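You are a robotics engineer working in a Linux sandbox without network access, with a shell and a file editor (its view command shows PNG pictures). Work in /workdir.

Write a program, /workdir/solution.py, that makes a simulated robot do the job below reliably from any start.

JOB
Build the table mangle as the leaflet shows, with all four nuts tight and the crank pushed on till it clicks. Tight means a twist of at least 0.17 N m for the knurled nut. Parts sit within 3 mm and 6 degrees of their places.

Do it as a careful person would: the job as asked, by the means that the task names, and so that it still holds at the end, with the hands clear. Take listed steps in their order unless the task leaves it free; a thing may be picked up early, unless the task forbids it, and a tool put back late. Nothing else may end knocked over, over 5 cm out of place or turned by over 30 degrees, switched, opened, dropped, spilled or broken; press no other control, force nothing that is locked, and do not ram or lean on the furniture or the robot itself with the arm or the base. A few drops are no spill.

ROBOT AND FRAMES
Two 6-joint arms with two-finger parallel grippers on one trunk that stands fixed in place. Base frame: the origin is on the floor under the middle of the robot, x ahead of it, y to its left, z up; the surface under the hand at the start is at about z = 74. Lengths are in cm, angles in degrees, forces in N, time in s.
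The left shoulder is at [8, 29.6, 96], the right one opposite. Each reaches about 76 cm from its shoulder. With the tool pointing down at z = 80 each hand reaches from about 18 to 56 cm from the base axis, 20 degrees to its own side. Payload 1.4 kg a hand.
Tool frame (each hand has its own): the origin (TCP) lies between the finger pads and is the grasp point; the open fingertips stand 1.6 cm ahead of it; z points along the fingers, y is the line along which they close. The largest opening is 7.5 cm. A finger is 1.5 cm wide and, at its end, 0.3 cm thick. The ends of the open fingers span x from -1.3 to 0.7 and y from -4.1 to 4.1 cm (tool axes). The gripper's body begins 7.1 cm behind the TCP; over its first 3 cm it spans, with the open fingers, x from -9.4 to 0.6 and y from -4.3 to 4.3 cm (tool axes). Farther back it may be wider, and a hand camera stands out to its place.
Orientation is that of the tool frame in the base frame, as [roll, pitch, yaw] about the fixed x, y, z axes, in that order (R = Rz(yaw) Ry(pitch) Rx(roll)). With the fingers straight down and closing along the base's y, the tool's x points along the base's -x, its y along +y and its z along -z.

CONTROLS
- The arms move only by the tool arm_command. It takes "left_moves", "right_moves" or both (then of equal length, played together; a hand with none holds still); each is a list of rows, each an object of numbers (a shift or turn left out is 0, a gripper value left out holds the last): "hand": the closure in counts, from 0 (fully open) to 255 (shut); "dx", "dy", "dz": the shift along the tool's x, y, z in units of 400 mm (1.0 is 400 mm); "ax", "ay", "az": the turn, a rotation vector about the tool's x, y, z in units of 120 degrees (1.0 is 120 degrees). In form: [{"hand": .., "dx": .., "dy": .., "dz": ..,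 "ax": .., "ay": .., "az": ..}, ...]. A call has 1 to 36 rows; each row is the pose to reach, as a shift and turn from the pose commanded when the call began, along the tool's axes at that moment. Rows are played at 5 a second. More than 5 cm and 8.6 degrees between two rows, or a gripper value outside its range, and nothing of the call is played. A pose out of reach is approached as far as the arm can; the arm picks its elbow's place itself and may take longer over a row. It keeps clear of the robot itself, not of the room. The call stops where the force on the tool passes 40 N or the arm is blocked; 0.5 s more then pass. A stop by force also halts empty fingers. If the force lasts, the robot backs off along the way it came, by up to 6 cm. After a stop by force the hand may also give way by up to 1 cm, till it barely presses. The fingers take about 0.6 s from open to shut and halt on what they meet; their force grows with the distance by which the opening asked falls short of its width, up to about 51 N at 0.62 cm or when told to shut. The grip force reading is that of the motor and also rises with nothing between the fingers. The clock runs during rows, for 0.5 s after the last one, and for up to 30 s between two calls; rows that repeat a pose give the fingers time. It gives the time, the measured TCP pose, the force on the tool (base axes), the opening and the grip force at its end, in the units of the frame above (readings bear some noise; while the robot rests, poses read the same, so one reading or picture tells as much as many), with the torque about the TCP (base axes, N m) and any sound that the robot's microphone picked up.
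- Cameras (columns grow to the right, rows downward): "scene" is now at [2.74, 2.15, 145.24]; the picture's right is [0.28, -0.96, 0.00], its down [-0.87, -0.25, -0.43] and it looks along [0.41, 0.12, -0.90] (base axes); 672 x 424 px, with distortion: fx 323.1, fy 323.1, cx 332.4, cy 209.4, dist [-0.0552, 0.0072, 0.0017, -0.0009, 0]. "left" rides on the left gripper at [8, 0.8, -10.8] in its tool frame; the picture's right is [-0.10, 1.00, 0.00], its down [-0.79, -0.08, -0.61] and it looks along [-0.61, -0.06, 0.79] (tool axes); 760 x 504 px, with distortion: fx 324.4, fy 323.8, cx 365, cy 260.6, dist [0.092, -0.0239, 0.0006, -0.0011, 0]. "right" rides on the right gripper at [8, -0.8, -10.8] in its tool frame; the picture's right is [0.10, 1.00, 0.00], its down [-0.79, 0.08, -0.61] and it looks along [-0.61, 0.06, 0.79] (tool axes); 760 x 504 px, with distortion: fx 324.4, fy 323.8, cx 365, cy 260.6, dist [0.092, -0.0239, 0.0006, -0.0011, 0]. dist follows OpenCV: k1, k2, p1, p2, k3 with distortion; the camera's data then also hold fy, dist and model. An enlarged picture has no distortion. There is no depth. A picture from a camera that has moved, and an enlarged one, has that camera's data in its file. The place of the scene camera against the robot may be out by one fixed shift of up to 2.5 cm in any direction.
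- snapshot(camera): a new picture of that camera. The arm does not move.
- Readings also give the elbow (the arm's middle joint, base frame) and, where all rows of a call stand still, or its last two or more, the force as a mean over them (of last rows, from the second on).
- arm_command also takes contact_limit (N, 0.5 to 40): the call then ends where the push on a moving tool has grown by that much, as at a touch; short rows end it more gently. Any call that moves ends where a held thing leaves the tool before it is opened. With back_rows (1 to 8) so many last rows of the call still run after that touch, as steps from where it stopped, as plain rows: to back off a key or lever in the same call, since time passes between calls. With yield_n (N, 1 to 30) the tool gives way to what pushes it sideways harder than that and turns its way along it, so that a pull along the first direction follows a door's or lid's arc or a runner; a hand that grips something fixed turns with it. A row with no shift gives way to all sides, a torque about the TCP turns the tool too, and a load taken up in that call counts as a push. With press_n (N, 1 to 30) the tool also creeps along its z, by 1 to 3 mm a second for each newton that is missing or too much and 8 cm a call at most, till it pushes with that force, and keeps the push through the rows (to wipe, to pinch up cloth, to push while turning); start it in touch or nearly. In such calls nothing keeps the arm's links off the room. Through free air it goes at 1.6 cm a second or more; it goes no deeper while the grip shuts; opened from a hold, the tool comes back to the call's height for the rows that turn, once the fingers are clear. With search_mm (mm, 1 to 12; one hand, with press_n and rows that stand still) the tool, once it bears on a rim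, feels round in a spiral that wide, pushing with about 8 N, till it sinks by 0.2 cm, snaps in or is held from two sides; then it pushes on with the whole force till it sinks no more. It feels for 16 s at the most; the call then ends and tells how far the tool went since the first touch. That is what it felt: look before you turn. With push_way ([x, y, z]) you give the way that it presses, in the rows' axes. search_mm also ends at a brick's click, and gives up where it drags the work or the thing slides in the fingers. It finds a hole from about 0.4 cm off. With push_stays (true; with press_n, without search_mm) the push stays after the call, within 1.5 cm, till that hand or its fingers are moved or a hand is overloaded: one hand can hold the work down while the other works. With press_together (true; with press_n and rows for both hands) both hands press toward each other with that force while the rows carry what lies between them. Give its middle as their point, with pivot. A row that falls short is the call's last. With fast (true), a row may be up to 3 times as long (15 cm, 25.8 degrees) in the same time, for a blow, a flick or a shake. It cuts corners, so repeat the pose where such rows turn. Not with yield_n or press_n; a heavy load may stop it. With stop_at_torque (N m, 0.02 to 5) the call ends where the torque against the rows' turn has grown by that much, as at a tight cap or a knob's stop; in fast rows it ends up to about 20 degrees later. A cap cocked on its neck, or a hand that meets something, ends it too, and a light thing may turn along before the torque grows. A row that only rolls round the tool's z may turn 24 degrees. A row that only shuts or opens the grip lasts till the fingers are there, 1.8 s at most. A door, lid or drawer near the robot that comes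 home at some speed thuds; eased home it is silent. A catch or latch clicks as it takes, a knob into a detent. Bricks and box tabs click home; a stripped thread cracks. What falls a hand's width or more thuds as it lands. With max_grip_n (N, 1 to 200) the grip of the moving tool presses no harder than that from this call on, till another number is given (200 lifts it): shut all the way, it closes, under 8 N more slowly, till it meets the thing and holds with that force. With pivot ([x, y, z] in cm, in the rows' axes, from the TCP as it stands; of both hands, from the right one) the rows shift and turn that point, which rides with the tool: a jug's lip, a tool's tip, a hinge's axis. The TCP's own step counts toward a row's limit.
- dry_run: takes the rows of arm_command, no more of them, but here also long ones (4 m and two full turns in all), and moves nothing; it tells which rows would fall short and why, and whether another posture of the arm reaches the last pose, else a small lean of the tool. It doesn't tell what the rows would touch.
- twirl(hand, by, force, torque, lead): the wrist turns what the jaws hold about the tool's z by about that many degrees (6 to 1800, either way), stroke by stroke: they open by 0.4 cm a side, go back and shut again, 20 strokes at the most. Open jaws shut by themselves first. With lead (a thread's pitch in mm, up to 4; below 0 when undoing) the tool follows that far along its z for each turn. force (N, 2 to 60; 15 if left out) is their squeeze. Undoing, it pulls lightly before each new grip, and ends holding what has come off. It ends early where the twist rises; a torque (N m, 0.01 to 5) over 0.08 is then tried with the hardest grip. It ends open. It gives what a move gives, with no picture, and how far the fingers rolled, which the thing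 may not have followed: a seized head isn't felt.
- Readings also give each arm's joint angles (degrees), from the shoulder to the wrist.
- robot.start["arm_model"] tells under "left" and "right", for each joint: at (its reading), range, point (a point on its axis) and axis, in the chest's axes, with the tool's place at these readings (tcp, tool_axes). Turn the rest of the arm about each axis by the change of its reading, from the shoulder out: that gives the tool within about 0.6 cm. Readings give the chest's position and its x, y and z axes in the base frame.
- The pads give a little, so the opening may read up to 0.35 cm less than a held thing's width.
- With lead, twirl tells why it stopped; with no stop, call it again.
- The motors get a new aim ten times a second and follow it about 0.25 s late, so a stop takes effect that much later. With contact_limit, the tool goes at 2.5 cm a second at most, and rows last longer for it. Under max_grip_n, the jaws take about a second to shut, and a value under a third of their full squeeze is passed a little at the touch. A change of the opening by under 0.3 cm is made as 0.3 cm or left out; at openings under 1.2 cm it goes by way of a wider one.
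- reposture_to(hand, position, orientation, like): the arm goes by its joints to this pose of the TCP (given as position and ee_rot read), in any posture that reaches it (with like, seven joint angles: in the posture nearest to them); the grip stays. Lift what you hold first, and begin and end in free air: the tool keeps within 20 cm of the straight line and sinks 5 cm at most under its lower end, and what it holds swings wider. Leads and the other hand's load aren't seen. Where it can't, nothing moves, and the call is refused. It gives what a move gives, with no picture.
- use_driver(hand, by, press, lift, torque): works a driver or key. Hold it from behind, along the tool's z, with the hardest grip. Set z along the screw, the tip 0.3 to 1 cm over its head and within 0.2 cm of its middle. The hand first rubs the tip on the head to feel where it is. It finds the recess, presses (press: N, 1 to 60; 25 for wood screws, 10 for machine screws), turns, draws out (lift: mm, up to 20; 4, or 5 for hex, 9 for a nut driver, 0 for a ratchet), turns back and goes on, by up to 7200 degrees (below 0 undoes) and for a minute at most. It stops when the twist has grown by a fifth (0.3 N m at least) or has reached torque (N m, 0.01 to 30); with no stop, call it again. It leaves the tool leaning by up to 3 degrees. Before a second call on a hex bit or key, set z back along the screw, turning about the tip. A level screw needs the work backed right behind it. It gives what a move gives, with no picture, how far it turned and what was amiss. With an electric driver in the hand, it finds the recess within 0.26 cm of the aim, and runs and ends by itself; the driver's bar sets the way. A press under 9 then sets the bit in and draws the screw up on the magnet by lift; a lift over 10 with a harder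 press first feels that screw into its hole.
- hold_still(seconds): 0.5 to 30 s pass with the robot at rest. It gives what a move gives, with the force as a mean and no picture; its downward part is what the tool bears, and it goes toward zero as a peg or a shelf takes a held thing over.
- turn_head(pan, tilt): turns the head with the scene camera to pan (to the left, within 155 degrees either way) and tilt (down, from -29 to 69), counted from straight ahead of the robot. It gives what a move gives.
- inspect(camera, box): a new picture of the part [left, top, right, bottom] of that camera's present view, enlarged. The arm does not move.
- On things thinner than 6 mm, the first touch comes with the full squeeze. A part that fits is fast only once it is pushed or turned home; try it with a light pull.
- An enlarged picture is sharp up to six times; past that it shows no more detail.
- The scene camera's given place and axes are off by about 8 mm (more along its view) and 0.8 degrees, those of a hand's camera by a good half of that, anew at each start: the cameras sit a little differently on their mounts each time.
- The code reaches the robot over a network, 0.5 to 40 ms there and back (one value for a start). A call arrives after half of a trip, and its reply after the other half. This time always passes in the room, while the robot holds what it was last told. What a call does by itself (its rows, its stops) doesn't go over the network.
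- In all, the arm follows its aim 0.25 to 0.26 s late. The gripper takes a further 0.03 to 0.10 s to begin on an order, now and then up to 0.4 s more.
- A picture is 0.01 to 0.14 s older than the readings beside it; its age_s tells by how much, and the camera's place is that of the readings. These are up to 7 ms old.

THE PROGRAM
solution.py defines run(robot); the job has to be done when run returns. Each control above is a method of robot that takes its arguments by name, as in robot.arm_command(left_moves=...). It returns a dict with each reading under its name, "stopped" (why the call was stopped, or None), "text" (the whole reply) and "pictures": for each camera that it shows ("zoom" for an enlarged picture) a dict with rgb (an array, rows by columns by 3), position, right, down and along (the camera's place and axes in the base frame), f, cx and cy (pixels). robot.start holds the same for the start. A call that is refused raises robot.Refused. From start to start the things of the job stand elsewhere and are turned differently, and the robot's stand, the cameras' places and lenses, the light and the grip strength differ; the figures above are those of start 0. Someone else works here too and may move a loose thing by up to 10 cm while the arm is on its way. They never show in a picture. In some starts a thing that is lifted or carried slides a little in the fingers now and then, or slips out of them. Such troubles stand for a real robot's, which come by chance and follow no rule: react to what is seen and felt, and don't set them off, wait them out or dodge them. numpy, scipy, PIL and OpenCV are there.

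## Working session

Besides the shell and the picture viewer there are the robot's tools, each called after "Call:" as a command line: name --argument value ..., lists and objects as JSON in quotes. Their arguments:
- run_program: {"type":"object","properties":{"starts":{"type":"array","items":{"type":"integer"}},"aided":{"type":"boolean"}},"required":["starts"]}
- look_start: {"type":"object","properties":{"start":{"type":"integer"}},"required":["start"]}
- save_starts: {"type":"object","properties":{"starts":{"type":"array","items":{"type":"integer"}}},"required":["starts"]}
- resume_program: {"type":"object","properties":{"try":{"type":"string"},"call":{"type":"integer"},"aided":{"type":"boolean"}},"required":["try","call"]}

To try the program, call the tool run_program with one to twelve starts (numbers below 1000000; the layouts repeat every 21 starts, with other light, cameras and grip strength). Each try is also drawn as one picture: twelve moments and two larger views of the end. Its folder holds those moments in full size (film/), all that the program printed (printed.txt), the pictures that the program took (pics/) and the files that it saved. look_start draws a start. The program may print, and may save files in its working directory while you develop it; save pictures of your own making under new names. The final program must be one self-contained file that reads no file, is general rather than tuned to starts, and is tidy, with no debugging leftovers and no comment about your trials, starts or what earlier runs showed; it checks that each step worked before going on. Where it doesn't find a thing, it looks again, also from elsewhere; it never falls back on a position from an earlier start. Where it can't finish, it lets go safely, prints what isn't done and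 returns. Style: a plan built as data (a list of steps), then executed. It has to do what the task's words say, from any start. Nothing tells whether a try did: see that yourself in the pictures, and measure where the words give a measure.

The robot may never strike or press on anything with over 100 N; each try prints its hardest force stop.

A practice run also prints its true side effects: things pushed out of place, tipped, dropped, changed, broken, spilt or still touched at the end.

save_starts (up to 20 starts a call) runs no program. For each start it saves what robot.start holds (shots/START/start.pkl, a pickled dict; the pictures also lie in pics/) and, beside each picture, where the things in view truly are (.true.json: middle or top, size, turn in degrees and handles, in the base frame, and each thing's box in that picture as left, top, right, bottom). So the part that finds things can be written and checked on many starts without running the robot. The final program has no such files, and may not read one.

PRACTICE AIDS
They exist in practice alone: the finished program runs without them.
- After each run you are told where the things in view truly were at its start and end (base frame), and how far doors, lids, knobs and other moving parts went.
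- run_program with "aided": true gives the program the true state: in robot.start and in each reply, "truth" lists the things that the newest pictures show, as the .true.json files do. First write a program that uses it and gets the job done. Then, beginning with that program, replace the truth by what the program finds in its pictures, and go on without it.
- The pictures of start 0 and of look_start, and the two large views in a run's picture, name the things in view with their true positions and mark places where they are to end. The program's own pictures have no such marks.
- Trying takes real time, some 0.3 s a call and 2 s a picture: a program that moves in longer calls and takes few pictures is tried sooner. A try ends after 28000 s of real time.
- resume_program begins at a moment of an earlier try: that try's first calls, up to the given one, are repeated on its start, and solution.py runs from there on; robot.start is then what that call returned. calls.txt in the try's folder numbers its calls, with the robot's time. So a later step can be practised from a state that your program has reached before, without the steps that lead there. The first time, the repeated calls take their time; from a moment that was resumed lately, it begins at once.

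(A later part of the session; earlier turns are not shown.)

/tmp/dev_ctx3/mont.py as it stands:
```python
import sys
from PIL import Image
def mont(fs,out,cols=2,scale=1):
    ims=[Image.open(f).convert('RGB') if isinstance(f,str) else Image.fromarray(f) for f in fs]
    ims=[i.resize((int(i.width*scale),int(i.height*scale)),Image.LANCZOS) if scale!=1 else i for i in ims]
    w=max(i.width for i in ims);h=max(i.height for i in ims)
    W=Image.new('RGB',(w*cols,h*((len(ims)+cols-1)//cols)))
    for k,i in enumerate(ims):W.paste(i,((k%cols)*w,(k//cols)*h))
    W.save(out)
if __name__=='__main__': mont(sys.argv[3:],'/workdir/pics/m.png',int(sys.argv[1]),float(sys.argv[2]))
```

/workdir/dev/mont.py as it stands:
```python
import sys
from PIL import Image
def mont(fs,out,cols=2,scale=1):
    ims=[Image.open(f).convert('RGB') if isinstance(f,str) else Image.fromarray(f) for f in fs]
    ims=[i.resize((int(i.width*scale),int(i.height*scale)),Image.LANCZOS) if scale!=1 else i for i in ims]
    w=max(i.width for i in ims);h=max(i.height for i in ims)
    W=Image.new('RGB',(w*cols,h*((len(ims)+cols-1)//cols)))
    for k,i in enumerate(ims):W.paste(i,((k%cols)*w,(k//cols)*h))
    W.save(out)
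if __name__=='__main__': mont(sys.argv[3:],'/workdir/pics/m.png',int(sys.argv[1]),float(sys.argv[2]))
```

```bash
cd /workdir/runs; ls | tail -5; cat ../L; for s in 33 30 37 32; do echo == $s; grep -E 'STEP|TROUBLE|FAILED|TRUE|END|Error' 037_start$s/log.txt | grep -v -E ' (drag|dragged) ' | cut -c1-170; done
```

```text
036_start33
037_start30
037_start32
037_start33
037_start37
#!/bin/bash
cd /workdir; d=$(ls -d runs/*|tail -1); cut -c1-${W:-170} $d/log.txt | grep -v -e ' large ' -e ' sight ' | grep -E -v "${1:-XXXX}" | sed 's/-0\.00/0/g; s/0\.00/0/g; s/ 0\./ ./g; s/-0\./-./g; s/\[0\./[./g; s/wooden bearing/wood/; s/brass bearing/brass/; s/knurled nut/nut/'
== 33
c112 STEP 0 set_up frame
c249 STEP 1 fit drip pan
c282   TRUE drip pan [0.91 0.42 2.90] -2.00 tilt 0 [1.90 3.90]
c283 STEP 2 fit wooden bearing
c291 TROUBLE a straight move leaves the reach of the arm
c328   TRUE wooden bearing [12.49 -0.03 6.70] -180.00 tilt 0 [5.60 7.80]
c329 STEP 3 fit wooden bearing
c376   TRUE wooden bearing [-12.49 0.03 6.70] -180.00 tilt 0 [5.60 7.80]
c376   TRUE wooden bearing [12.49 -0.03 6.70] -180.00 tilt 0 [5.60 7.80]
c377 STEP 4 fit drive roller
c410   TRUE drive roller [1.17 -0.02 8.20] 90.00 tilt 90 [5.50 10.90]
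c411 STEP 5 fit top roller
c456   TRUE top roller [0.22 -0.03 13.20] 93.00 tilt 90 [10.60 15.70]
c457 STEP 6 fit brass bearing
c487   TRUE brass bearing [12.52 -0.13 15.60] -180.00 tilt 2 [13.50 17.80]
c488 STEP 7 fit brass bearing
c539   TRUE brass bearing [12.52 -0.13 15.60] -180.00 tilt 2 [13.50 17.80]
c539   TRUE brass bearing [-12.49 0.03 15.60] -180.00 tilt 1 [13.50 17.80]
c540 STEP 8 fit spring
c568   TRUE coil spring [12.56 -0.22 17.80] 156.00 tilt 2 [16.50 19.20]
c569 STEP 9 fit spring
c595   TRUE coil spring [12.59 -0.32 17.80] 156.00 tilt 2 [16.50 19.20]
c595   TRUE coil spring [-12.55 -0.09 17.80] -114.00 tilt 1 [16.50 19.20]
c596 STEP 10 fit top rail
c624   TRUE top rail [-0.03 0.09 21.20] 0.00 tilt 0 [19.30 23.10]
c625 STEP 11 fit knurled nut
c656 STEP 12 tighten knurled nut
c660 TROUBLE the nut is not to be made out on its stud
c663 TROUBLE the nut is not to be made out on its stud
c667 TROUBLE the nut is not to be made out on its stud
c671 TROUBLE the nut is not to be made out on its stud
c674 TROUBLE the nut is not to be made out on its stud
c678 TROUBLE the nut is not to be made out on its stud
c678 FAILED 12 the nut is not to be made out on its stud
c680 STEP 19 fit feed board
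c762   TRUE feed board [0.02 7.31 9.80] -179.00 tilt 3 [8.40 11.20]
c763 STEP 21 fit crank
c767 TROUBLE the crank is no longer where it was
c797 TROUBLE the frame is not where it was
c817 TROUBLE the frame is not where it was
c835 TROUBLE the frame is not where it was
c855 TROUBLE the frame is not where it was
c873 TROUBLE the frame is not where it was
c873 FAILED 21 the frame is not where it was
c882   TRUE drive roller [1.17 -0.02 8.20] 90.00 tilt 90 [5.20 11.10]
c883 STEP 22 click crank
c883 FAILED 22 Traceback (most recent call last):
ValueError: min() iterable argument is empty
c884   TRUE drive roller [1.17 -0.02 8.20] 90.00 tilt 90 [5.20 11.10]
c885 END real=2100
== 30
c116 STEP 0 set_up frame
c340 STEP 1 fit drip pan
c546 TROUBLE the drip pan does not go in
c615   TRUE drip pan [-0.07 0.21 2.70] 2.00 tilt 5 [1.40 3.90]
c616 STEP 2 fit wooden bearing
c616 TROUBLE no free way for the left arm
c663   TRUE wooden bearing [12.59 0.06 6.70] 0.00 tilt 0 [5.60 7.80]
c664 STEP 3 fit wooden bearing
c698   TRUE wooden bearing [12.59 0.06 6.70] 0.00 tilt 0 [5.60 7.80]
c698   TRUE wooden bearing [-12.45 -0.07 6.70] 1.00 tilt 0 [5.60 7.80]
c699 STEP 4 fit drive roller
c741   TRUE drive roller [1.70 -0.03 8.20] 90.00 tilt 90 [5.30 11.10]
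c742 STEP 5 fit top roller
c773   TRUE top roller [-0.07 -0.07 13.10] 90.00 tilt 90 [10.30 15.90]
c774 STEP 6 fit brass bearing
c786 TROUBLE the left arm was stopped: stopped in row 4 (left hand): the held thing left the tool; the commanded pose is now the measured one
c819   TRUE brass bearing [12.59 0.06 15.60] -180.00 tilt 2 [13.50 17.80]
c820 STEP 7 fit brass bearing
c853   TRUE brass bearing [12.59 0.06 15.60] -180.00 tilt 2 [13.50 17.80]
c853   TRUE brass bearing [-12.45 -0.07 15.60] 0.00 tilt 1 [13.50 17.70]
c854 STEP 8 fit spring
c861 TROUBLE the spring lies otherwise than it seemed
c912   TRUE coil spring [12.52 0.28 17.80] 28.00 tilt 2 [16.50 19.10]
c913 STEP 9 fit spring
c916 TROUBLE the spring lies otherwise than it seemed
c942   TRUE coil spring [-12.52 0.01 17.80] -97.00 tilt 1 [16.50 19.10]
c942   TRUE coil spring [12.52 0.28 17.80] 28.00 tilt 2 [16.50 19.10]
c943 STEP 10 fit top rail
c975   TRUE top rail [0.00 0.00 21.20] 1.00 tilt 0 [19.30 23.10]
c976 STEP 11 fit knurled nut
c1002 STEP 12 tighten knurled nut
c1073 STEP 19 fit feed board
c1103   TRUE feed board [0.12 7.07 9.00] 0.00 tilt 0 [8.40 9.60]
c1104 STEP 21 fit crank
c1116 TROUBLE the frame is not where it was
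c1137 TROUBLE the frame is not where it was
c1156 TROUBLE the frame is not where it was
c1174 TROUBLE the frame is not where it was
c1195 TROUBLE the frame is not where it was
c1214 TROUBLE the frame is not where it was
c1214 FAILED 21 the frame is not where it was
c1222   TRUE drive roller [1.77 0.04 8.20] 90.00 tilt 90 [5.30 11.00]
c1223 STEP 22 click crank
c1223 FAILED 22 Traceback (most recent call last):
ValueError: min() iterable argument is empty
c1224   TRUE drive roller [1.77 0.04 8.20] 90.00 tilt 90 [5.30 11.00]
c1225 END real=3248
== 37
c104 STEP 0 set_up frame
c147 STEP 1 fit drip pan
c162 TROUBLE the drip pan is not to be made out in the fingers
c183 TROUBLE the drip pan is not to be made out in the fingers
c221   TRUE drip pan [-0.10 -0.02 2.40] 0.00 tilt 0 [1.40 3.40]
c222 STEP 2 fit wooden bearing
c248   TRUE wooden bearing [12.51 -0.13 6.70] 179.00 tilt 0 [5.60 7.80]
c249 STEP 3 fit wooden bearing
c294   TRUE wooden bearing [-12.50 0.03 6.70] 0.00 tilt 0 [5.60 7.80]
c294   TRUE wooden bearing [12.51 -0.13 6.70] 179.00 tilt 0 [5.60 7.80]
c295 STEP 4 fit drive roller
c328   TRUE drive roller [1.43 -0.05 8.20] 90.00 tilt 90 [5.60 10.80]
c329 STEP 5 fit top roller
c363   TRUE top roller [-0.10 -0.02 13.10] -90.00 tilt 90 [10.30 15.90]
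c364 STEP 6 fit brass bearing
c400 STEP 7 fit brass bearing
c437   TRUE brass bearing [12.51 -0.13 15.60] -1.00 tilt 0 [13.50 17.70]
c437   TRUE brass bearing [-12.50 0.03 15.60] -180.00 tilt 0 [13.50 17.70]
c438 STEP 8 fit spring
c442 TROUBLE the spring lies otherwise than it seemed
c487   TRUE coil spring [12.61 -0.11 17.80] -112.00 tilt 0 [16.50 19.10]
c488 STEP 9 fit spring
c493 TROUBLE the spring is no longer where it was
c580   TRUE coil spring [-12.56 -0.18 17.80] -95.00 tilt 3 [16.50 19.10]
c580   TRUE coil spring [12.63 -0.21 17.80] -112.00 tilt 3 [16.50 19.20]
c581 STEP 10 fit top rail
c610   TRUE top rail [0.08 0.12 21.20] 0.00 tilt 0 [19.30 23.10]
c611 STEP 11 fit knurled nut
c665 STEP 12 tighten knurled nut
c668 TROUBLE the nut is not to be made out on its stud
c672 TROUBLE the nut is not to be made out on its stud
c675 TROUBLE the nut is not to be made out on its stud
c679 TROUBLE the nut is not to be made out on its stud
c683 TROUBLE the nut is not to be made out on its stud
c687 TROUBLE the nut is not to be made out on its stud
c687 FAILED 12 the nut is not to be made out on its stud
c690 STEP 19 fit feed board
c700 TROUBLE the left arm was stopped: stopped in row 4 (left hand): the held thing left the tool; the commanded pose is now the measured one
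c747   TRUE feed board [-0.02 7.00 9.00] 0.00 tilt 0 [8.40 9.60]
c748 STEP 21 fit crank
c761 TROUBLE the frame is not where it was
c781 TROUBLE the frame is not where it was
c799 TROUBLE the frame is not where it was
c817 TROUBLE the frame is not where it was
c835 TROUBLE the frame is not where it was
c853 TROUBLE the frame is not where it was
c853 FAILED 21 the frame is not where it was
c860   TRUE drive roller [1.43 -0.05 8.20] 90.00 tilt 90 [5.30 11.00]
c860   TRUE crank [23.20 5.51 1.30] -140.00 tilt 90 [0.00 2.60]
c861 STEP 22 click crank
c861 FAILED 22 Traceback (most recent call last):
ValueError: min() iterable argument is empty
c862   TRUE drive roller [1.43 -0.05 8.20] 90.00 tilt 90 [5.30 11.00]
c862   TRUE crank [23.20 5.51 1.30] -140.00 tilt 90 [0.00 2.60]
c863 END real=1999
== 32
c119 STEP 0 set_up frame
c122 TROUBLE the right arm was stopped: stopped in row 13 (right hand): the arm was blocked (hand on something outside); the commanded pose is now the measured one
c126 TROUBLE no free way for the left arm
c135 TROUBLE no grip is to be had on the top rail
c641 TROUBLE the frame does not come to stand within reach
c1121 TROUBLE the frame does not come to stand within reach
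c1602 TROUBLE the frame does not come to stand within reach
c1602 FAILED 0 the frame does not come to stand within reach
c1602 END real=2709
```

```bash
cd /workdir; cat > L <<'EOF'
#!/bin/bash
# L run-pattern from to [exclude-regex]
cd /workdir; d=$(ls -d runs/$1|tail -1); awk -v a=${2:-0} -v b=${3:-99999} '{n=substr($1,2)+0; if ($1 ~ /^c[0-9]+$/) on=(n>=a&&n<=b); if(on) print}' $d/log.txt | grep -v -e ' large ' -e ' sight ' | grep -E -v "${4:-XXXX}" | sed 's/-0\.00/0/g; s/0\.00/0/g; s/ 0\./ ./g; s/-0\./-./g; s/\[0\./[./g; s/wooden bearing/wood/; s/brass bearing/brass/; s/knurled nut/nut/; s/sag .*//' | cut -c1-${W:-170}
EOF
./L 037_start33 625 661; echo; ./L 037_start30 976 1073 ' frame '
```

```text
c625 STATE 10 t=1079 real=1622
c625 STEP 11 fit nut
c625 legs nut 1 .92 left leans 13.13 -14.65 [47.01 -2.76 75.04] [35.35 9.89 94.68]
c628 confirm nut knurled nut .67 .85
c628 refine nut .65 [0 .02 .15] 1.86 #145
c631 refine nut .57 [-.16 .04 -.13] 1.45 #146
c633 gripped nut 2.21 57.70 [.03 .17 -.05 -.46 .18 .08]
c639 frame .64 [-.12 .30 .30 .73 .30 .27] #147
c639 held nut .58 [-.03 .02 .57 .03 -15.30 -.03] #148
c639   ERR nut [-19.14 -5.89 21.57] tilt 15.75 [90, 0, 0]
c639 align nut 1.90 1.21 [.24 .01 1.18 -.57 -16.13 .06] 
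c644 frame .71 [.11 -.04 .07 .10 -.12 -.27] #149
c644 held nut .56 [-.04 .03 .56 0 -15.60 -.02] #150
c644   ERR nut [-19.25 -5.68 21.54] tilt .17 [90, 0, 0]
c644 align nut 1.05 .18 [-.21 .08 1.12 -.33 -.25 .22] 
c647 frame .71 [.07 -.03 .10 .10 -.03 -.25] #151
c647 held nut .58 [-.05 .02 .58 .03 -15.82 -.02] #152
c647   ERR nut [-19.21 -5.83 21.42] tilt .27 [90, 0, 0]
c647 align nut 1.05 .05 [-.06 0 1.00 -.12 -.45 .08] 
c648 lower .15 [-.03 -.02 .18 -.02 .06 .08] [.40 .20 -.10]
c649 lower -.02 [-.04 .04 .06 -.03 .36 -.06] [2.20 -.80 .70]
c650 REPLY arm_command {} t: 1115.9 | heard: thud | stops so far: 1
c653 frame .62 [.11 0 -.09 -.71 -.15 .25] #153
c654 side .63 [-.31 -.03 -.37 -.55 .84 .73]
c654 fitted nut .29 [.02 -.02 .77 .01 -.48 0] #154
c656 STATE 11 t=1121 real=1678
c656 STEP 12 tighten nut
c660 frame .67 [-.16 -.35 -.16 -.29 .11 .15] #155
c660 nut .07 1.25 #156
c660 TROUBLE the nut is not to be made out on its stud

c976 STATE 10 t=1743 real=2576
c976 STEP 11 fit nut
c976 legs nut 1 1.40 left leans 14.98 14.66 [48.86 1.38 74.80] [42.86 25.96 94.61]
c980 confirm nut knurled nut .73 .14
c980 refine nut .74 [0 -.08 -.10] .87 #244
c983 refine nut .75 [.03 .14 .05] .27 #245
c985 gripped nut 2.20 60 [.02 -.04 .07 .03 .03 0]
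c990 held nut .73 [.10 0 -.20 -.14 -1.51 .03] #247
c990   ERR nut [20.15 24.24 22.06] tilt 1.12 [0, 0, 90]
c990 align nut 1.90 .25 [-.06 -.13 1.64 .17 -1.62 -.28] 
c993 held nut .78 [.15 .01 -.26 -.02 -1.39 .02] #249
c993   ERR nut [20.22 24.21 21.41] tilt .45 [0, 0, 90]
c993 align nut 1.05 .09 [-.03 -.07 .99 -.14 -.05 .23] 
c994 lower .15 [.11 -.02 .17 -.15 -.04 .23] [-.60 -.10 -.20]
c995 lower -.02 [.09 0 -.03 -.15 .06 .23] [1.10 .70 -1.10]
c1000 side .72 [.11 -.11 -.27 .26 -.07 .12]
c1000 fitted nut .74 [-.01 -.03 -.02 -.73 1.28 .33] #251
c1002 STATE 11 t=1778 real=2621
c1002 STEP 12 tighten nut
c1005 nut .76 .64 #253
c1009 nut .76 .64 #255
c1010 stroke .64 [-.11 -.01 .20 0 -.30 -.59] [-3.00 .10 .10] .05 2.24
c1012 stroke .61 [-.13 .03 .20 .22 -.20 -.40] [-3.10 -1.10 .90] .05 2.20
c1014 stroke .57 [-.08 -.03 .13 -.10 -.10 -.60] [2.10 -1.00 2.30] .02 2.20
c1016 stroke .54 [-.10 -.02 .08 -.11 -.20 -.70] [1.60 -.30 1.50] .08 2.24
c1018 stroke .51 [-.08 .03 .13 -.01 -.30 -.69] [-.70 -.70 -.10] .05 2.24
c1020 nut .75 .48 #257
c1022 stroke .48 [-.04 .08 .13 -.16 -.14 -.53] [4.50 -.90 1.40] .09 2.20
c1024 stroke .45 [.03 .02 .14 .04 .06 -.54] [1.50 .20 -1.20] .03 2.24
c1026 stroke .42 [.03 .04 .17 -.05 -.04 -.44] [5.20 -1.10 1.60] .05 2.24
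c1028 stroke .39 [.11 .02 .10 .06 .26 -.35] [4.90 -.80 .60] .06 2.24
c1030 stroke .36 [.08 .03 .16 .05 .16 -.44] [-1.80 .20 -1.60] .05 2.24
c1032 nut .77 .32 #259
c1034 stroke .32 [0 0 .10 -.05 -.21 -.20] [2.70 -.60 1.80] 0 2.24
c1036 stroke .29 [-.14 .06 .09 .02 -.31 -.50] [3.60 -.40 2.10] .03 2.24
c1038 stroke .26 [-.02 .07 .11 .10 -.12 -.70] [1.90 -1.60 3.70] .04 2.20
c1040 stroke .22 [.01 -.02 .15 .13 .09 -.41] [1.10 -1.80 .70] .03 2.24
c1042 stroke .19 [-.04 .08 .08 .10 -.21 -.60] [3.50 -1.00 2.80] .06 2.24
c1044 nut .79 .18 #261
c1045 stroke .18 [-.13 -.01 .05 -.18 -.33 -.38] [.10 -.10 2.60] .04 2.24
c1047 stroke .15 [-.07 .02 .14 .13 -.24 -.29] [-3.60 -.20 -.30] .06 2.20
c1049 stroke .12 [-.10 .02 .18 .20 -.34 -.58] [-3.10 -.40 .30] .06 2.24
c1051 stroke .09 [-.14 -.01 .11 .11 -.14 -.49] [-3.10 .30 .20] .01 2.24
c1053 REPLY arm_command {'max_grip_n': 25.0, 'stop_at_torque': .18} t: 1961.9 | stops so far: 1, the hardest at 42 N | stopped in row 9 (left hand): the torque grew by th
c1053 stroke .06 [-.27 -.08 .10 -9.13 -.45 -65.44] [.60 -.20 .80] -.08 2.20
c1055 nut .76 .04 #263
c1068 twists [.11 .22 .27 .26 .33 .34 .34 .36 .34 .30 .28 .20]
c1073 STATE 12 t=1981 real=2983
c1073 STEP 19 fit feed board
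c1073 legs feed board 1 3.83 left leans 19.88 19.96 [41.63 -10.26 74.56] [31.27 19.81 83.06]
```

```bash
cd /workdir/dev; cat parts.py
```

```text
from kin import *
from functools import lru_cache

# ---------------------------------------------------------------- the parts

TABLE = 74.
CHEEK, STUD, BOARD_PEG = 12.5, 2.9, 7.
BASE_TOP, SLOT_FLOOR, BRACKET_TOP, POST_TOP, SPACER_TOP, STUD_TOP = 1.4, 5.6, 8.39, 16.25, 19.31, 21.4
HALF_TURN = [np.eye(4), turn_z(180)]


def frame_shape():
    solids = [prism(rounded(14.95, 7.43, 2), 2, 0.4, BASE_TOP, 'base')]
    for sx in (1, -1):
        x = sx * CHEEK
        solids.append(prism([(-6.16, BASE_TOP), (6.16, BASE_TOP), (4, SLOT_FLOOR), (-4, SLOT_FLOOR)], 0, x - 0.97, x + 0.97))
        for sy in (1, -1):
            post = [(0.9, SLOT_FLOOR), (4, SLOT_FLOOR), (4, 15.84), (3.7, POST_TOP), (1.12, POST_TOP), (0.9, 15.86)]
            bracket = [(4, 3.67), (9.38, 7.78), (9.38, BRACKET_TOP), (4, BRACKET_TOP)]
            solids.append(prism(np.array(post) * (sy, 1), 0, x - 0.97, x + 0.97))
            solids.append(prism(np.array(bracket) * (sy, 1), 0, x - 0.78, x + 0.78))
            solids += rod(2, (x, sy * STUD), 0.65, POST_TOP, SPACER_TOP, 'spacer')
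            solids += rod(2, (x, sy * STUD), 0.29, SPACER_TOP, STUD_TOP, 'stud', (0, 0.1))
            solids += rod(2, (x, sy * BOARD_PEG), 0.37, BRACKET_TOP, 9.89, 'peg', (0, 0.14))
    return Shape(solids, spacing=0.2)


def bearing_solids(back, face):
    """Block with two flanges and a round seat in one face."""
    r, depth = 0.83, 0.37
    ys = np.linspace(-1, 1, 7) * math.sqrt(r * r - (r - depth) ** 2)
    zs = np.r_[face, face - np.sign(face - back) * (np.sqrt(r * r - ys ** 2) - r + depth), face]
    solids = []
    for x0, x1, half in ((-1.07, 1.07, 0.79), (1.07, 1.47, 1.33), (-1.47, -1.07, 1.33)):
        y = np.r_[-half, ys, half]
        solids += [prism([(y[i], back), (y[i + 1], back), (y[i + 1], zs[i + 1]), (y[i], zs[i])], 0, x0, x1)
                   for i in range(8)]
    return solids


def roller_shape(long_end):
    solids = rod(0, (0, 0), 2.5, -10.8, 10.8, 'body', (0.2, 0.2)) + rod(0, (0, 0), 0.8, -10.8, -14.4, 'shaft', (0, 0.12))
    if long_end:
        solids += rod(0, (0, 0), 0.8, 10.8, 15.1, 'shaft') + rod(0, (0, 0), 0.6, 15.1, 17.2, 'shaft', (0, 0.12))
    else:
        solids += rod(0, (0, 0), 0.8, 10.8, 14.4, 'shaft', (0, 0.12))
    return Shape(solids, [ring(circle(1.7), 0, s * 10.8) for s in (1, -1)], spacing=0.2)


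def rail_shape():
    x = np.linspace(-11.4, 11.4, 17)
    arch = np.r_[np.c_[x, 3.8 - 2.93 * (x / 11.4) ** 2], [(11.4, 0), (-11.4, 0)]]
    solids = [box(s * 11.4, s * 13.8, -4.1, 4.1, 0, 0.76, 'plate') for s in (1, -1)] + [prism(arch, 1, -0.72, 0.72)]
    holes = [ring(circle(0.36, (a * CHEEK, b * STUD)), 2, 0.76) for a in (1, -1) for b in (1, -1)]
    return Shape(solids, holes, spacing=0.15)


def pan_shape():
    wall = Solid(section(rounded(9.8, 2.55, 0.75), 2, 0), section(rounded(10, 2.75, 0.75), 2, 2))
    return Shape([wall], [ring(rounded(9.8, 2.55, 0.55), 2, 2)], spacing=0.15)


def nut_shape():
    solids = rod(2, (0, 0), 0.71, 0, 0.55) + rod(2, (0, 0), 1.17, 0.55, 1.6, bevel=(0.05, 0.1))
    return Shape(solids, [ring(circle(0.33), 2, z) for z in (0, 1.6)], spacing=0.06)


def board_shape():
    holes = [ring(circle(0.44, (s * CHEEK, 0)), 2, 1.2) for s in (1, -1)]
    return Shape([box(-13.8, 13.8, -2.4, 2.4, 0, 1.2)], holes, spacing=0.15)


def crank_shape():
    arm = [(0.79, -1), (0.79, -6.08), (0, -6.63), (-0.79, -6.08), (-0.79, -1)]
    handle = [(2.9, 0.75), (3.4, 1.12), (5., 1.05), (7.7, 1.27), (8.85, 1.27), (9.45, 0.75)]
    solids = rod(0, (0, 0), 1.28, 0, 2.92, bevel=(0.06, 0.06)) + [prism(arm, 0, 2.25, 2.89)]
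    solids += [cone(0, (0, -5.7), r0, r1, x0, x1, 'handle') for (x0, r0), (x1, r1) in zip(handle, handle[1:])]
    return Shape(solids, [ring(circle(0.74), 0, 0), ring(circle(1.28), 0, 2.12)], spacing=0.1)


def pinches(centres, closing, width, leans, depths=(0.65,), cost=0.):
    """Grips as (tool pose in the part's frame, width, cost). closing turns the tool about the centre."""
    return [(shift(*centre) @ closing @ tool(0, lean) @ shift(0.05, 0, -depth), width, cost + 0.3 * i + 0.4 * j)
            for i, centre in enumerate(centres) for lean in leans for j, depth in enumerate(depths)]


@lru_cache(None)
def finger_skin(opening):
    return skin([s for s in fingers(opening) if s.tag == 'finger'], 0.6)


def set_down(shape, T):
    """A pose shifted so that the shape stands on the level plane with its middle over the origin."""
    return shift(*-apply(T, shape.centre)[:2], -apply(T, shape.corners)[:, 2].min()) @ T


class Kind:
    """A sort of thing: its shape and paint, the turns that leave it unchanged, its grips and how it can lie."""

    def __init__(self, name, count, shape, paint, turns, grips=(), ups=((0, 0, 1),), spare=1.6, force=200):
        self.name, self.count, self.shape, self.paint, self.turns = name, count, shape, paint, np.array(turns)
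        grips = [g for g in grips if shape.distance(apply(g[0], finger_skin(g[1] + 0.4))).min() > 0]
        self.grips, self.widths, self.costs = (np.array([g[k] for g in grips]) for k in range(3))
        self.spare, self.force, self.small = spare, force, shape.radius < 4
        self.skin = skin(shape.solids, 0.9)
        self.rests = [set_down(shape, pose(Rotation.align_vectors([(0, 0, 1)], [up])[0].as_matrix())) for up in unit(ups)]
        self.stands = [T for T in self.rests if np.abs(T[2, :3]).max() > 0.99]

    def yaws(self, rest, step):
        """Headings that all give a different look in one way of lying."""
        same = sum(abs((rest @ T @ inv(rest))[2, 2] - 1) < 1e-6 for T in self.turns)
        return np.linspace(0, 360 / same, math.ceil(360 / same / step), endpoint=False) if same < 8 else [0.]


ANY_LEAN, SOME_LEAN = range(-165, 181, 15), range(-30, 46, 5)
ABOUT_X, ABOUT_Z = [turn_x(a) for a in range(0, 360, 15)], [turn_z(a) for a in range(0, 360, 15)]
ALONG = [(x, 0) for x in (0, 2, -2, 4, -4)]
STRAIGHT, ACROSS = np.eye(4), turn_z(90)
BLOCK_UPS = [(0, 0, 1), (0, 1, 0), (1, 0, 0)]
WOOD_HEIGHT = 2.2
TURNED_OVER = shift(z=WOOD_HEIGHT) @ turn_x(180)

FRAME = Kind('frame', 1, frame_shape(), 'red', HALF_TURN,
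             [(T @ grip, width, cost) for T in HALF_TURN for s in (1, -1) for grip, width, cost in
              pinches([(s * CHEEK, -BOARD_PEG, 7.1)], ACROSS, 1.6, (35, 45, 55), (0.3,)) +
              pinches([(s * CHEEK, BOARD_PEG, 7.1)], ACROSS, 1.6, (-30, -45), (0.3,)) +
              pinches([(s * CHEEK, -2.6, 12)], ACROSS, 2., (50, 60, 70), (0.2,), 1.) +
              pinches([(s * CHEEK, 2.6, 12)], ACROSS, 2., (-30, -45), (0.2,), 1.) +
              pinches([(-CHEEK, s * 2.45, 12.2)], STRAIGHT, 3.1, (50, 62), (-0.4,), 1.5) +
              pinches([(-CHEEK, s * 2.45, 14.)], STRAIGHT, 3.1, (40,), (0.,), 2.) +
              pinches([(CHEEK, s * 2.45, 12)], STRAIGHT, 3.1, (-35, -45), (0.,), 1.5)], spare=1.1)
PAN = Kind('drip pan', 1, pan_shape(), 'white', HALF_TURN,
           pinches([(x, y, 1.2) for x, y in ALONG], STRAIGHT, 5.4, SOME_LEAN), spare=1.8, force=20)
WOOD = Kind('wooden bearing', 2, Shape(bearing_solids(0, WOOD_HEIGHT), spacing=0.07), 'brown', HALF_TURN,
            pinches([(0, 0, 1.3), (0, 0, 1.65), (0, 0, 0.9)], ACROSS, 3., ANY_LEAN, (0.65, 1.)) +
            pinches([(1.1, 0, 1.1)], STRAIGHT, 2.8, ANY_LEAN, (0.65, 1.), 1.), BLOCK_UPS)
BRASS = Kind('brass bearing', 2, Shape(bearing_solids(3.03, 0.05) + rod(2, (0, 0), 0.46, 3.03, 4.23, bevel=(0, 0.12)), spacing=0.07),
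             'brass', HALF_TURN, pinches([(0, 0, 2.), (0, 0, 2.4), (0, 0, 1.5)], ACROSS, 3., ANY_LEAN, (0.65, 1.)) +
             pinches([(1.1, 0, 1.6)], STRAIGHT, 2.8, ANY_LEAN, (0.65, 1.), 1.), BLOCK_UPS)
DRIVE_ROLLER = Kind('drive roller', 1, roller_shape(True), 'black', ABOUT_X,
                    [g for flip in HALF_TURN for g in pinches([(x, 0, 0) for x in (0.3, 1.8, -1.2)], flip, 5., SOME_LEAN, (0.,))])
TOP_ROLLER = Kind('top roller', 1, roller_shape(False), 'cream', ABOUT_X + [turn_z(180) @ T for T in ABOUT_X],
                  pinches([(x, 0, 0) for x in (0, 1.5, -1.5)], STRAIGHT, 5., SOME_LEAN, (0.,)))
SPRING = Kind('spring', 2, Shape(rod(2, (0, 0), 0.88, 0, 2.6, bevel=(0.07, 0.07)), [ring(circle(0.61), 2, z) for z in (0, 2.6)], spacing=0.06),
              'steel', ABOUT_Z + [shift(z=2.6) @ turn_x(180) @ T for T in ABOUT_Z],
              [g for lean in (*range(-90, 91, 15), 23, 50) for g in
               pinches([(0, 0, 1.7), (0, 0, 1.3)], STRAIGHT, 1.8, [lean], (0.5, 0.9), min(3, ((lean - 38) / 12) ** 2))],
              [(0, 0, 1), (1, 0, 0)])
RAIL = Kind('top rail', 1, rail_shape(), 'red', HALF_TURN,
            pinches([(x, y, 2.7) for x, y in ALONG], STRAIGHT, 1.45, SOME_LEAN))
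NUT = Kind('knurled nut', 4, nut_shape(), 'brass', ABOUT_Z, pinches([(0, 0, 1.1)], STRAIGHT, 2.35, (*ANY_LEAN, 8, 22, 48.5), (0.6, 0.85)),
           [(0, 0, 1), (0.47, 0, 0.88), (1, 0, 0), (0, 0, -1)])
BOARD = Kind('feed board', 2, board_shape(), 'pine', HALF_TURN,
             pinches([(x, y, 0.75) for x, y in ALONG], STRAIGHT, 4.8, SOME_LEAN, (0.95, 1.25)))
CRANK = Kind('crank', 1, crank_shape(), 'black', [np.eye(4)],
             [g for a in (90, -90) for flip in HALF_TURN
              for g in pinches([(x, 0, -5.7) for x in (6.2, 5, 8)], turn_x(a) @ flip, 2.3, SOME_LEAN, (0.6,))], [(0, 1, 0), (0, -1, 0)])
PARTS = [FRAME, RAIL, DRIVE_ROLLER, TOP_ROLLER, BOARD, PAN, CRANK, BRASS, NUT, WOOD, SPRING]

PEG_BOARD = Kind('peg board', 1, Shape([box(-13, 13, -4.9, 4.9, 0, 0.9)]), 'oak', HALF_TURN)
CRADLE = Kind('cradle', 1, Shape([box(-6.4, 6.4, -7.7, 7.7, 0, 0.9), box(-5.8, 5.8, -7, 7, 0.9, 1.2, drawn=False)]),
              'brown', HALF_TURN)
LEAFLET = Kind('leaflet', 1, Shape([prism([(0, 0), (15, 26.1), (15.1, 26.1), (20, 0)], 1, -21, 21)], spacing=0.5),
               'cream', [np.eye(4)])
FIXTURES = [LEAFLET, PEG_BOARD, CRADLE]


class Thing:
    """A thing in the room. A fitted part has a place in the frame's coordinates and moves with it."""

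    def __init__(self, kind, T, score=0.):
        self.kind, self.shape, self.T, self.score, self.place = kind, kind.shape, T, score, None

    @property
    def centre(self):
        return apply(self.T, self.shape.centre)
```

```bash
cd /workdir/dev; rm -f ../pics/m.png; d=../runs/037_start33/dbg; python3 mont.py 3 0.6 $d/145.jpg $d/146.jpg $d/148.jpg $d/150.jpg $d/152.jpg $d/153.jpg; cd ..; ./L 037_start37 611 669 ' frame '
```

```text
c611 STATE 10 t=1010 real=1534
c611 STEP 11 fit nut
c611 legs nut 1 1.41 left leans 14.99 14.60 [25.14 -13.34 75.75] [42.25 7.93 94.76]
c615 confirm nut knurled nut .72 .42
c615 refine nut .72 [-.05 .08 .12] .34 #156
c618 refine nut .72 [-.01 .01 0] .60 #157
c620 gripped nut 2.22 53.00 [-.17 .18 0 -.35 -.22 -.12]
c625 held nut .82 [-.05 0 .15 .40 -.64 -.11] #159
c625   ERR nut [.01 .23 -.19] tilt .74 [0, 0, 1]
c625 align nut 1.91 .53 [.51 -.25 1.69 -.35 -1.11 -.23] 
c628 held nut .80 [-.02 .01 .08 .46 -.31 -.12] #161
c628   ERR nut [.02 .25 -.06] tilt 1.32 [0, 0, 1]
c628 align nut 1.05 .06 [.04 .07 1.02 .26 .58 .08] 
c629 lower .15 [.05 .13 .51 .06 -.11 .15] [1.30 -1.50 7.20]
c633 held nut .81 [-.06 0 .14 .39 -.59 -.08] #163
c633   ERR nut [.04 .34 -.29] tilt .51 [0, 0, 1]
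c633 align nut 1.90 .17 [.15 .04 1.69 .09 -.39 0] 
c636 held nut .81 [-.02 .01 .08 .39 -.30 -.07] #165
c636   ERR nut [.06 .39 -.23] tilt 1.10 [0, 0, 1]
c636 align nut 1.05 .05 [.07 .10 1.05 .22 .30 .14] 
c637 lower .15 [.02 .16 .43 .24 .14 .12] [2.60 -1.20 6.20]
c642 lower .15 [.03 -.01 .42 -.14 -.26 -.08] [1.30 -.20 6.00]
c647 lower .15 [-.02 .03 .42 .05 .05 .07] [2.20 -1.90 5.80]
c651 held nut .83 [-.05 0 .13 .31 -.81 -.10] #167
c651   ERR nut [.07 .43 -.42] tilt .40 [0, 0, 1]
c651 align nut 1.90 .20 [.33 .02 1.66 -.12 .10 .20] 
c654 held nut .82 [-.01 .01 .07 .33 -.37 -.08] #169
c654   ERR nut [.02 .48 -.27] tilt .65 [0, 0, 1]
c654 align nut 1.05 .14 [.05 .12 1.01 -.22 .50 .22] 
c657 lower .15 [-.01 -.04 .36 -.06 -.23 .04] [3.40 -1.20 5.40]
c658 lower -.02 [0 -.03 .31 -.15 -.43 .01] [1.60 .20 7.00]
c659 REPLY arm_command {} t: 1075.4 | heard: thud, thud
c660 REPLY arm_command {} t: 1076.8 | heard: thud
c663 side .69 [-.12 .33 -.71 -.30 .13 .66]
c663 fitted nut .16 [-.14 -.04 .75 -.03 -1.23 -.08] #171
c665 STATE 11 t=1080 real=1623
c665 STEP 12 tighten nut
c668 nut .14 .42 #173
c668 TROUBLE the nut is not to be made out on its stud
```

View /workdir/pics/m.png

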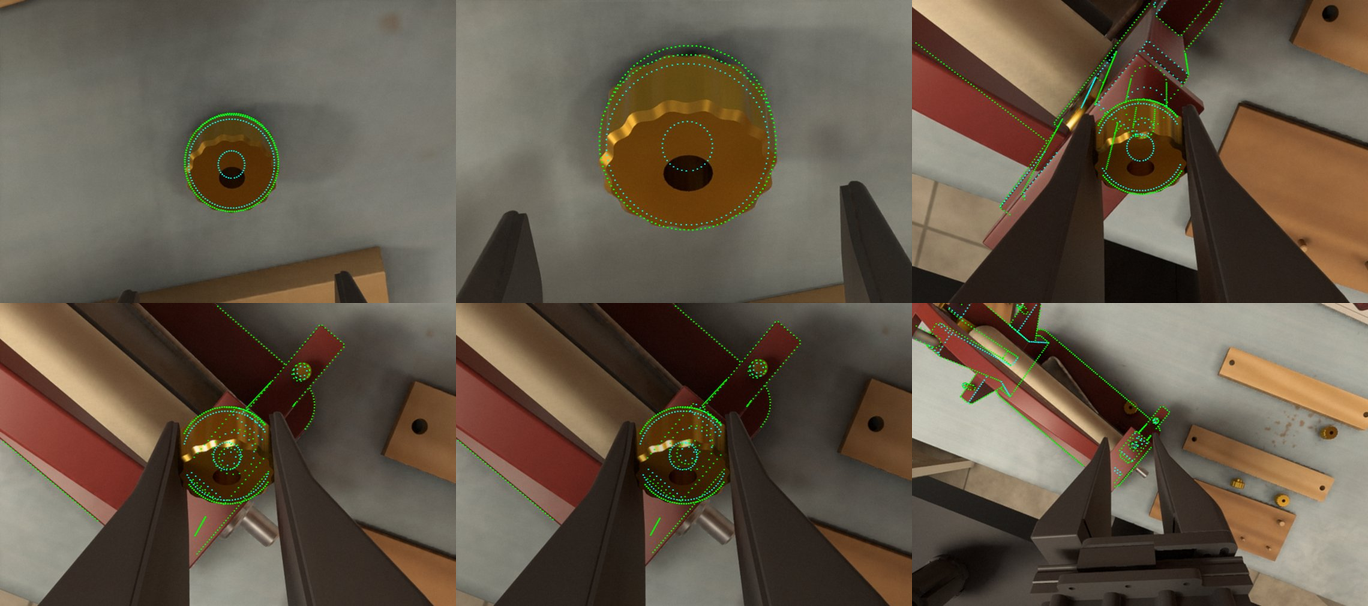

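```bash
cd /workdir/dev; rm -f ../pics/m.png; d=../runs/037_start37/dbg; python3 mont.py 2 0.9 $d/158.jpg $d/159.jpg $d/168.jpg $d/169.jpg; cd ..; ./L 037_start37 621 657 ' (held|ERR|lower|align) '
```

```text
c625 frame .74 [-.09 -.32 .07 -.40 -.28 .19] #158
c628 frame .96 [-.02 -.04 0 .06 -.02 -.13] #160
c633 frame .73 [-.01 -.05 .11 -.11 .02 .05] #162
c636 frame .94 [0 -.03 0 .05 -.03 -.13] #164
c651 frame .72 [-.02 .25 .11 .73 .10 -.07] #166
c654 frame .97 [.06 -.04 0 .05 .07 -.19] #168
```

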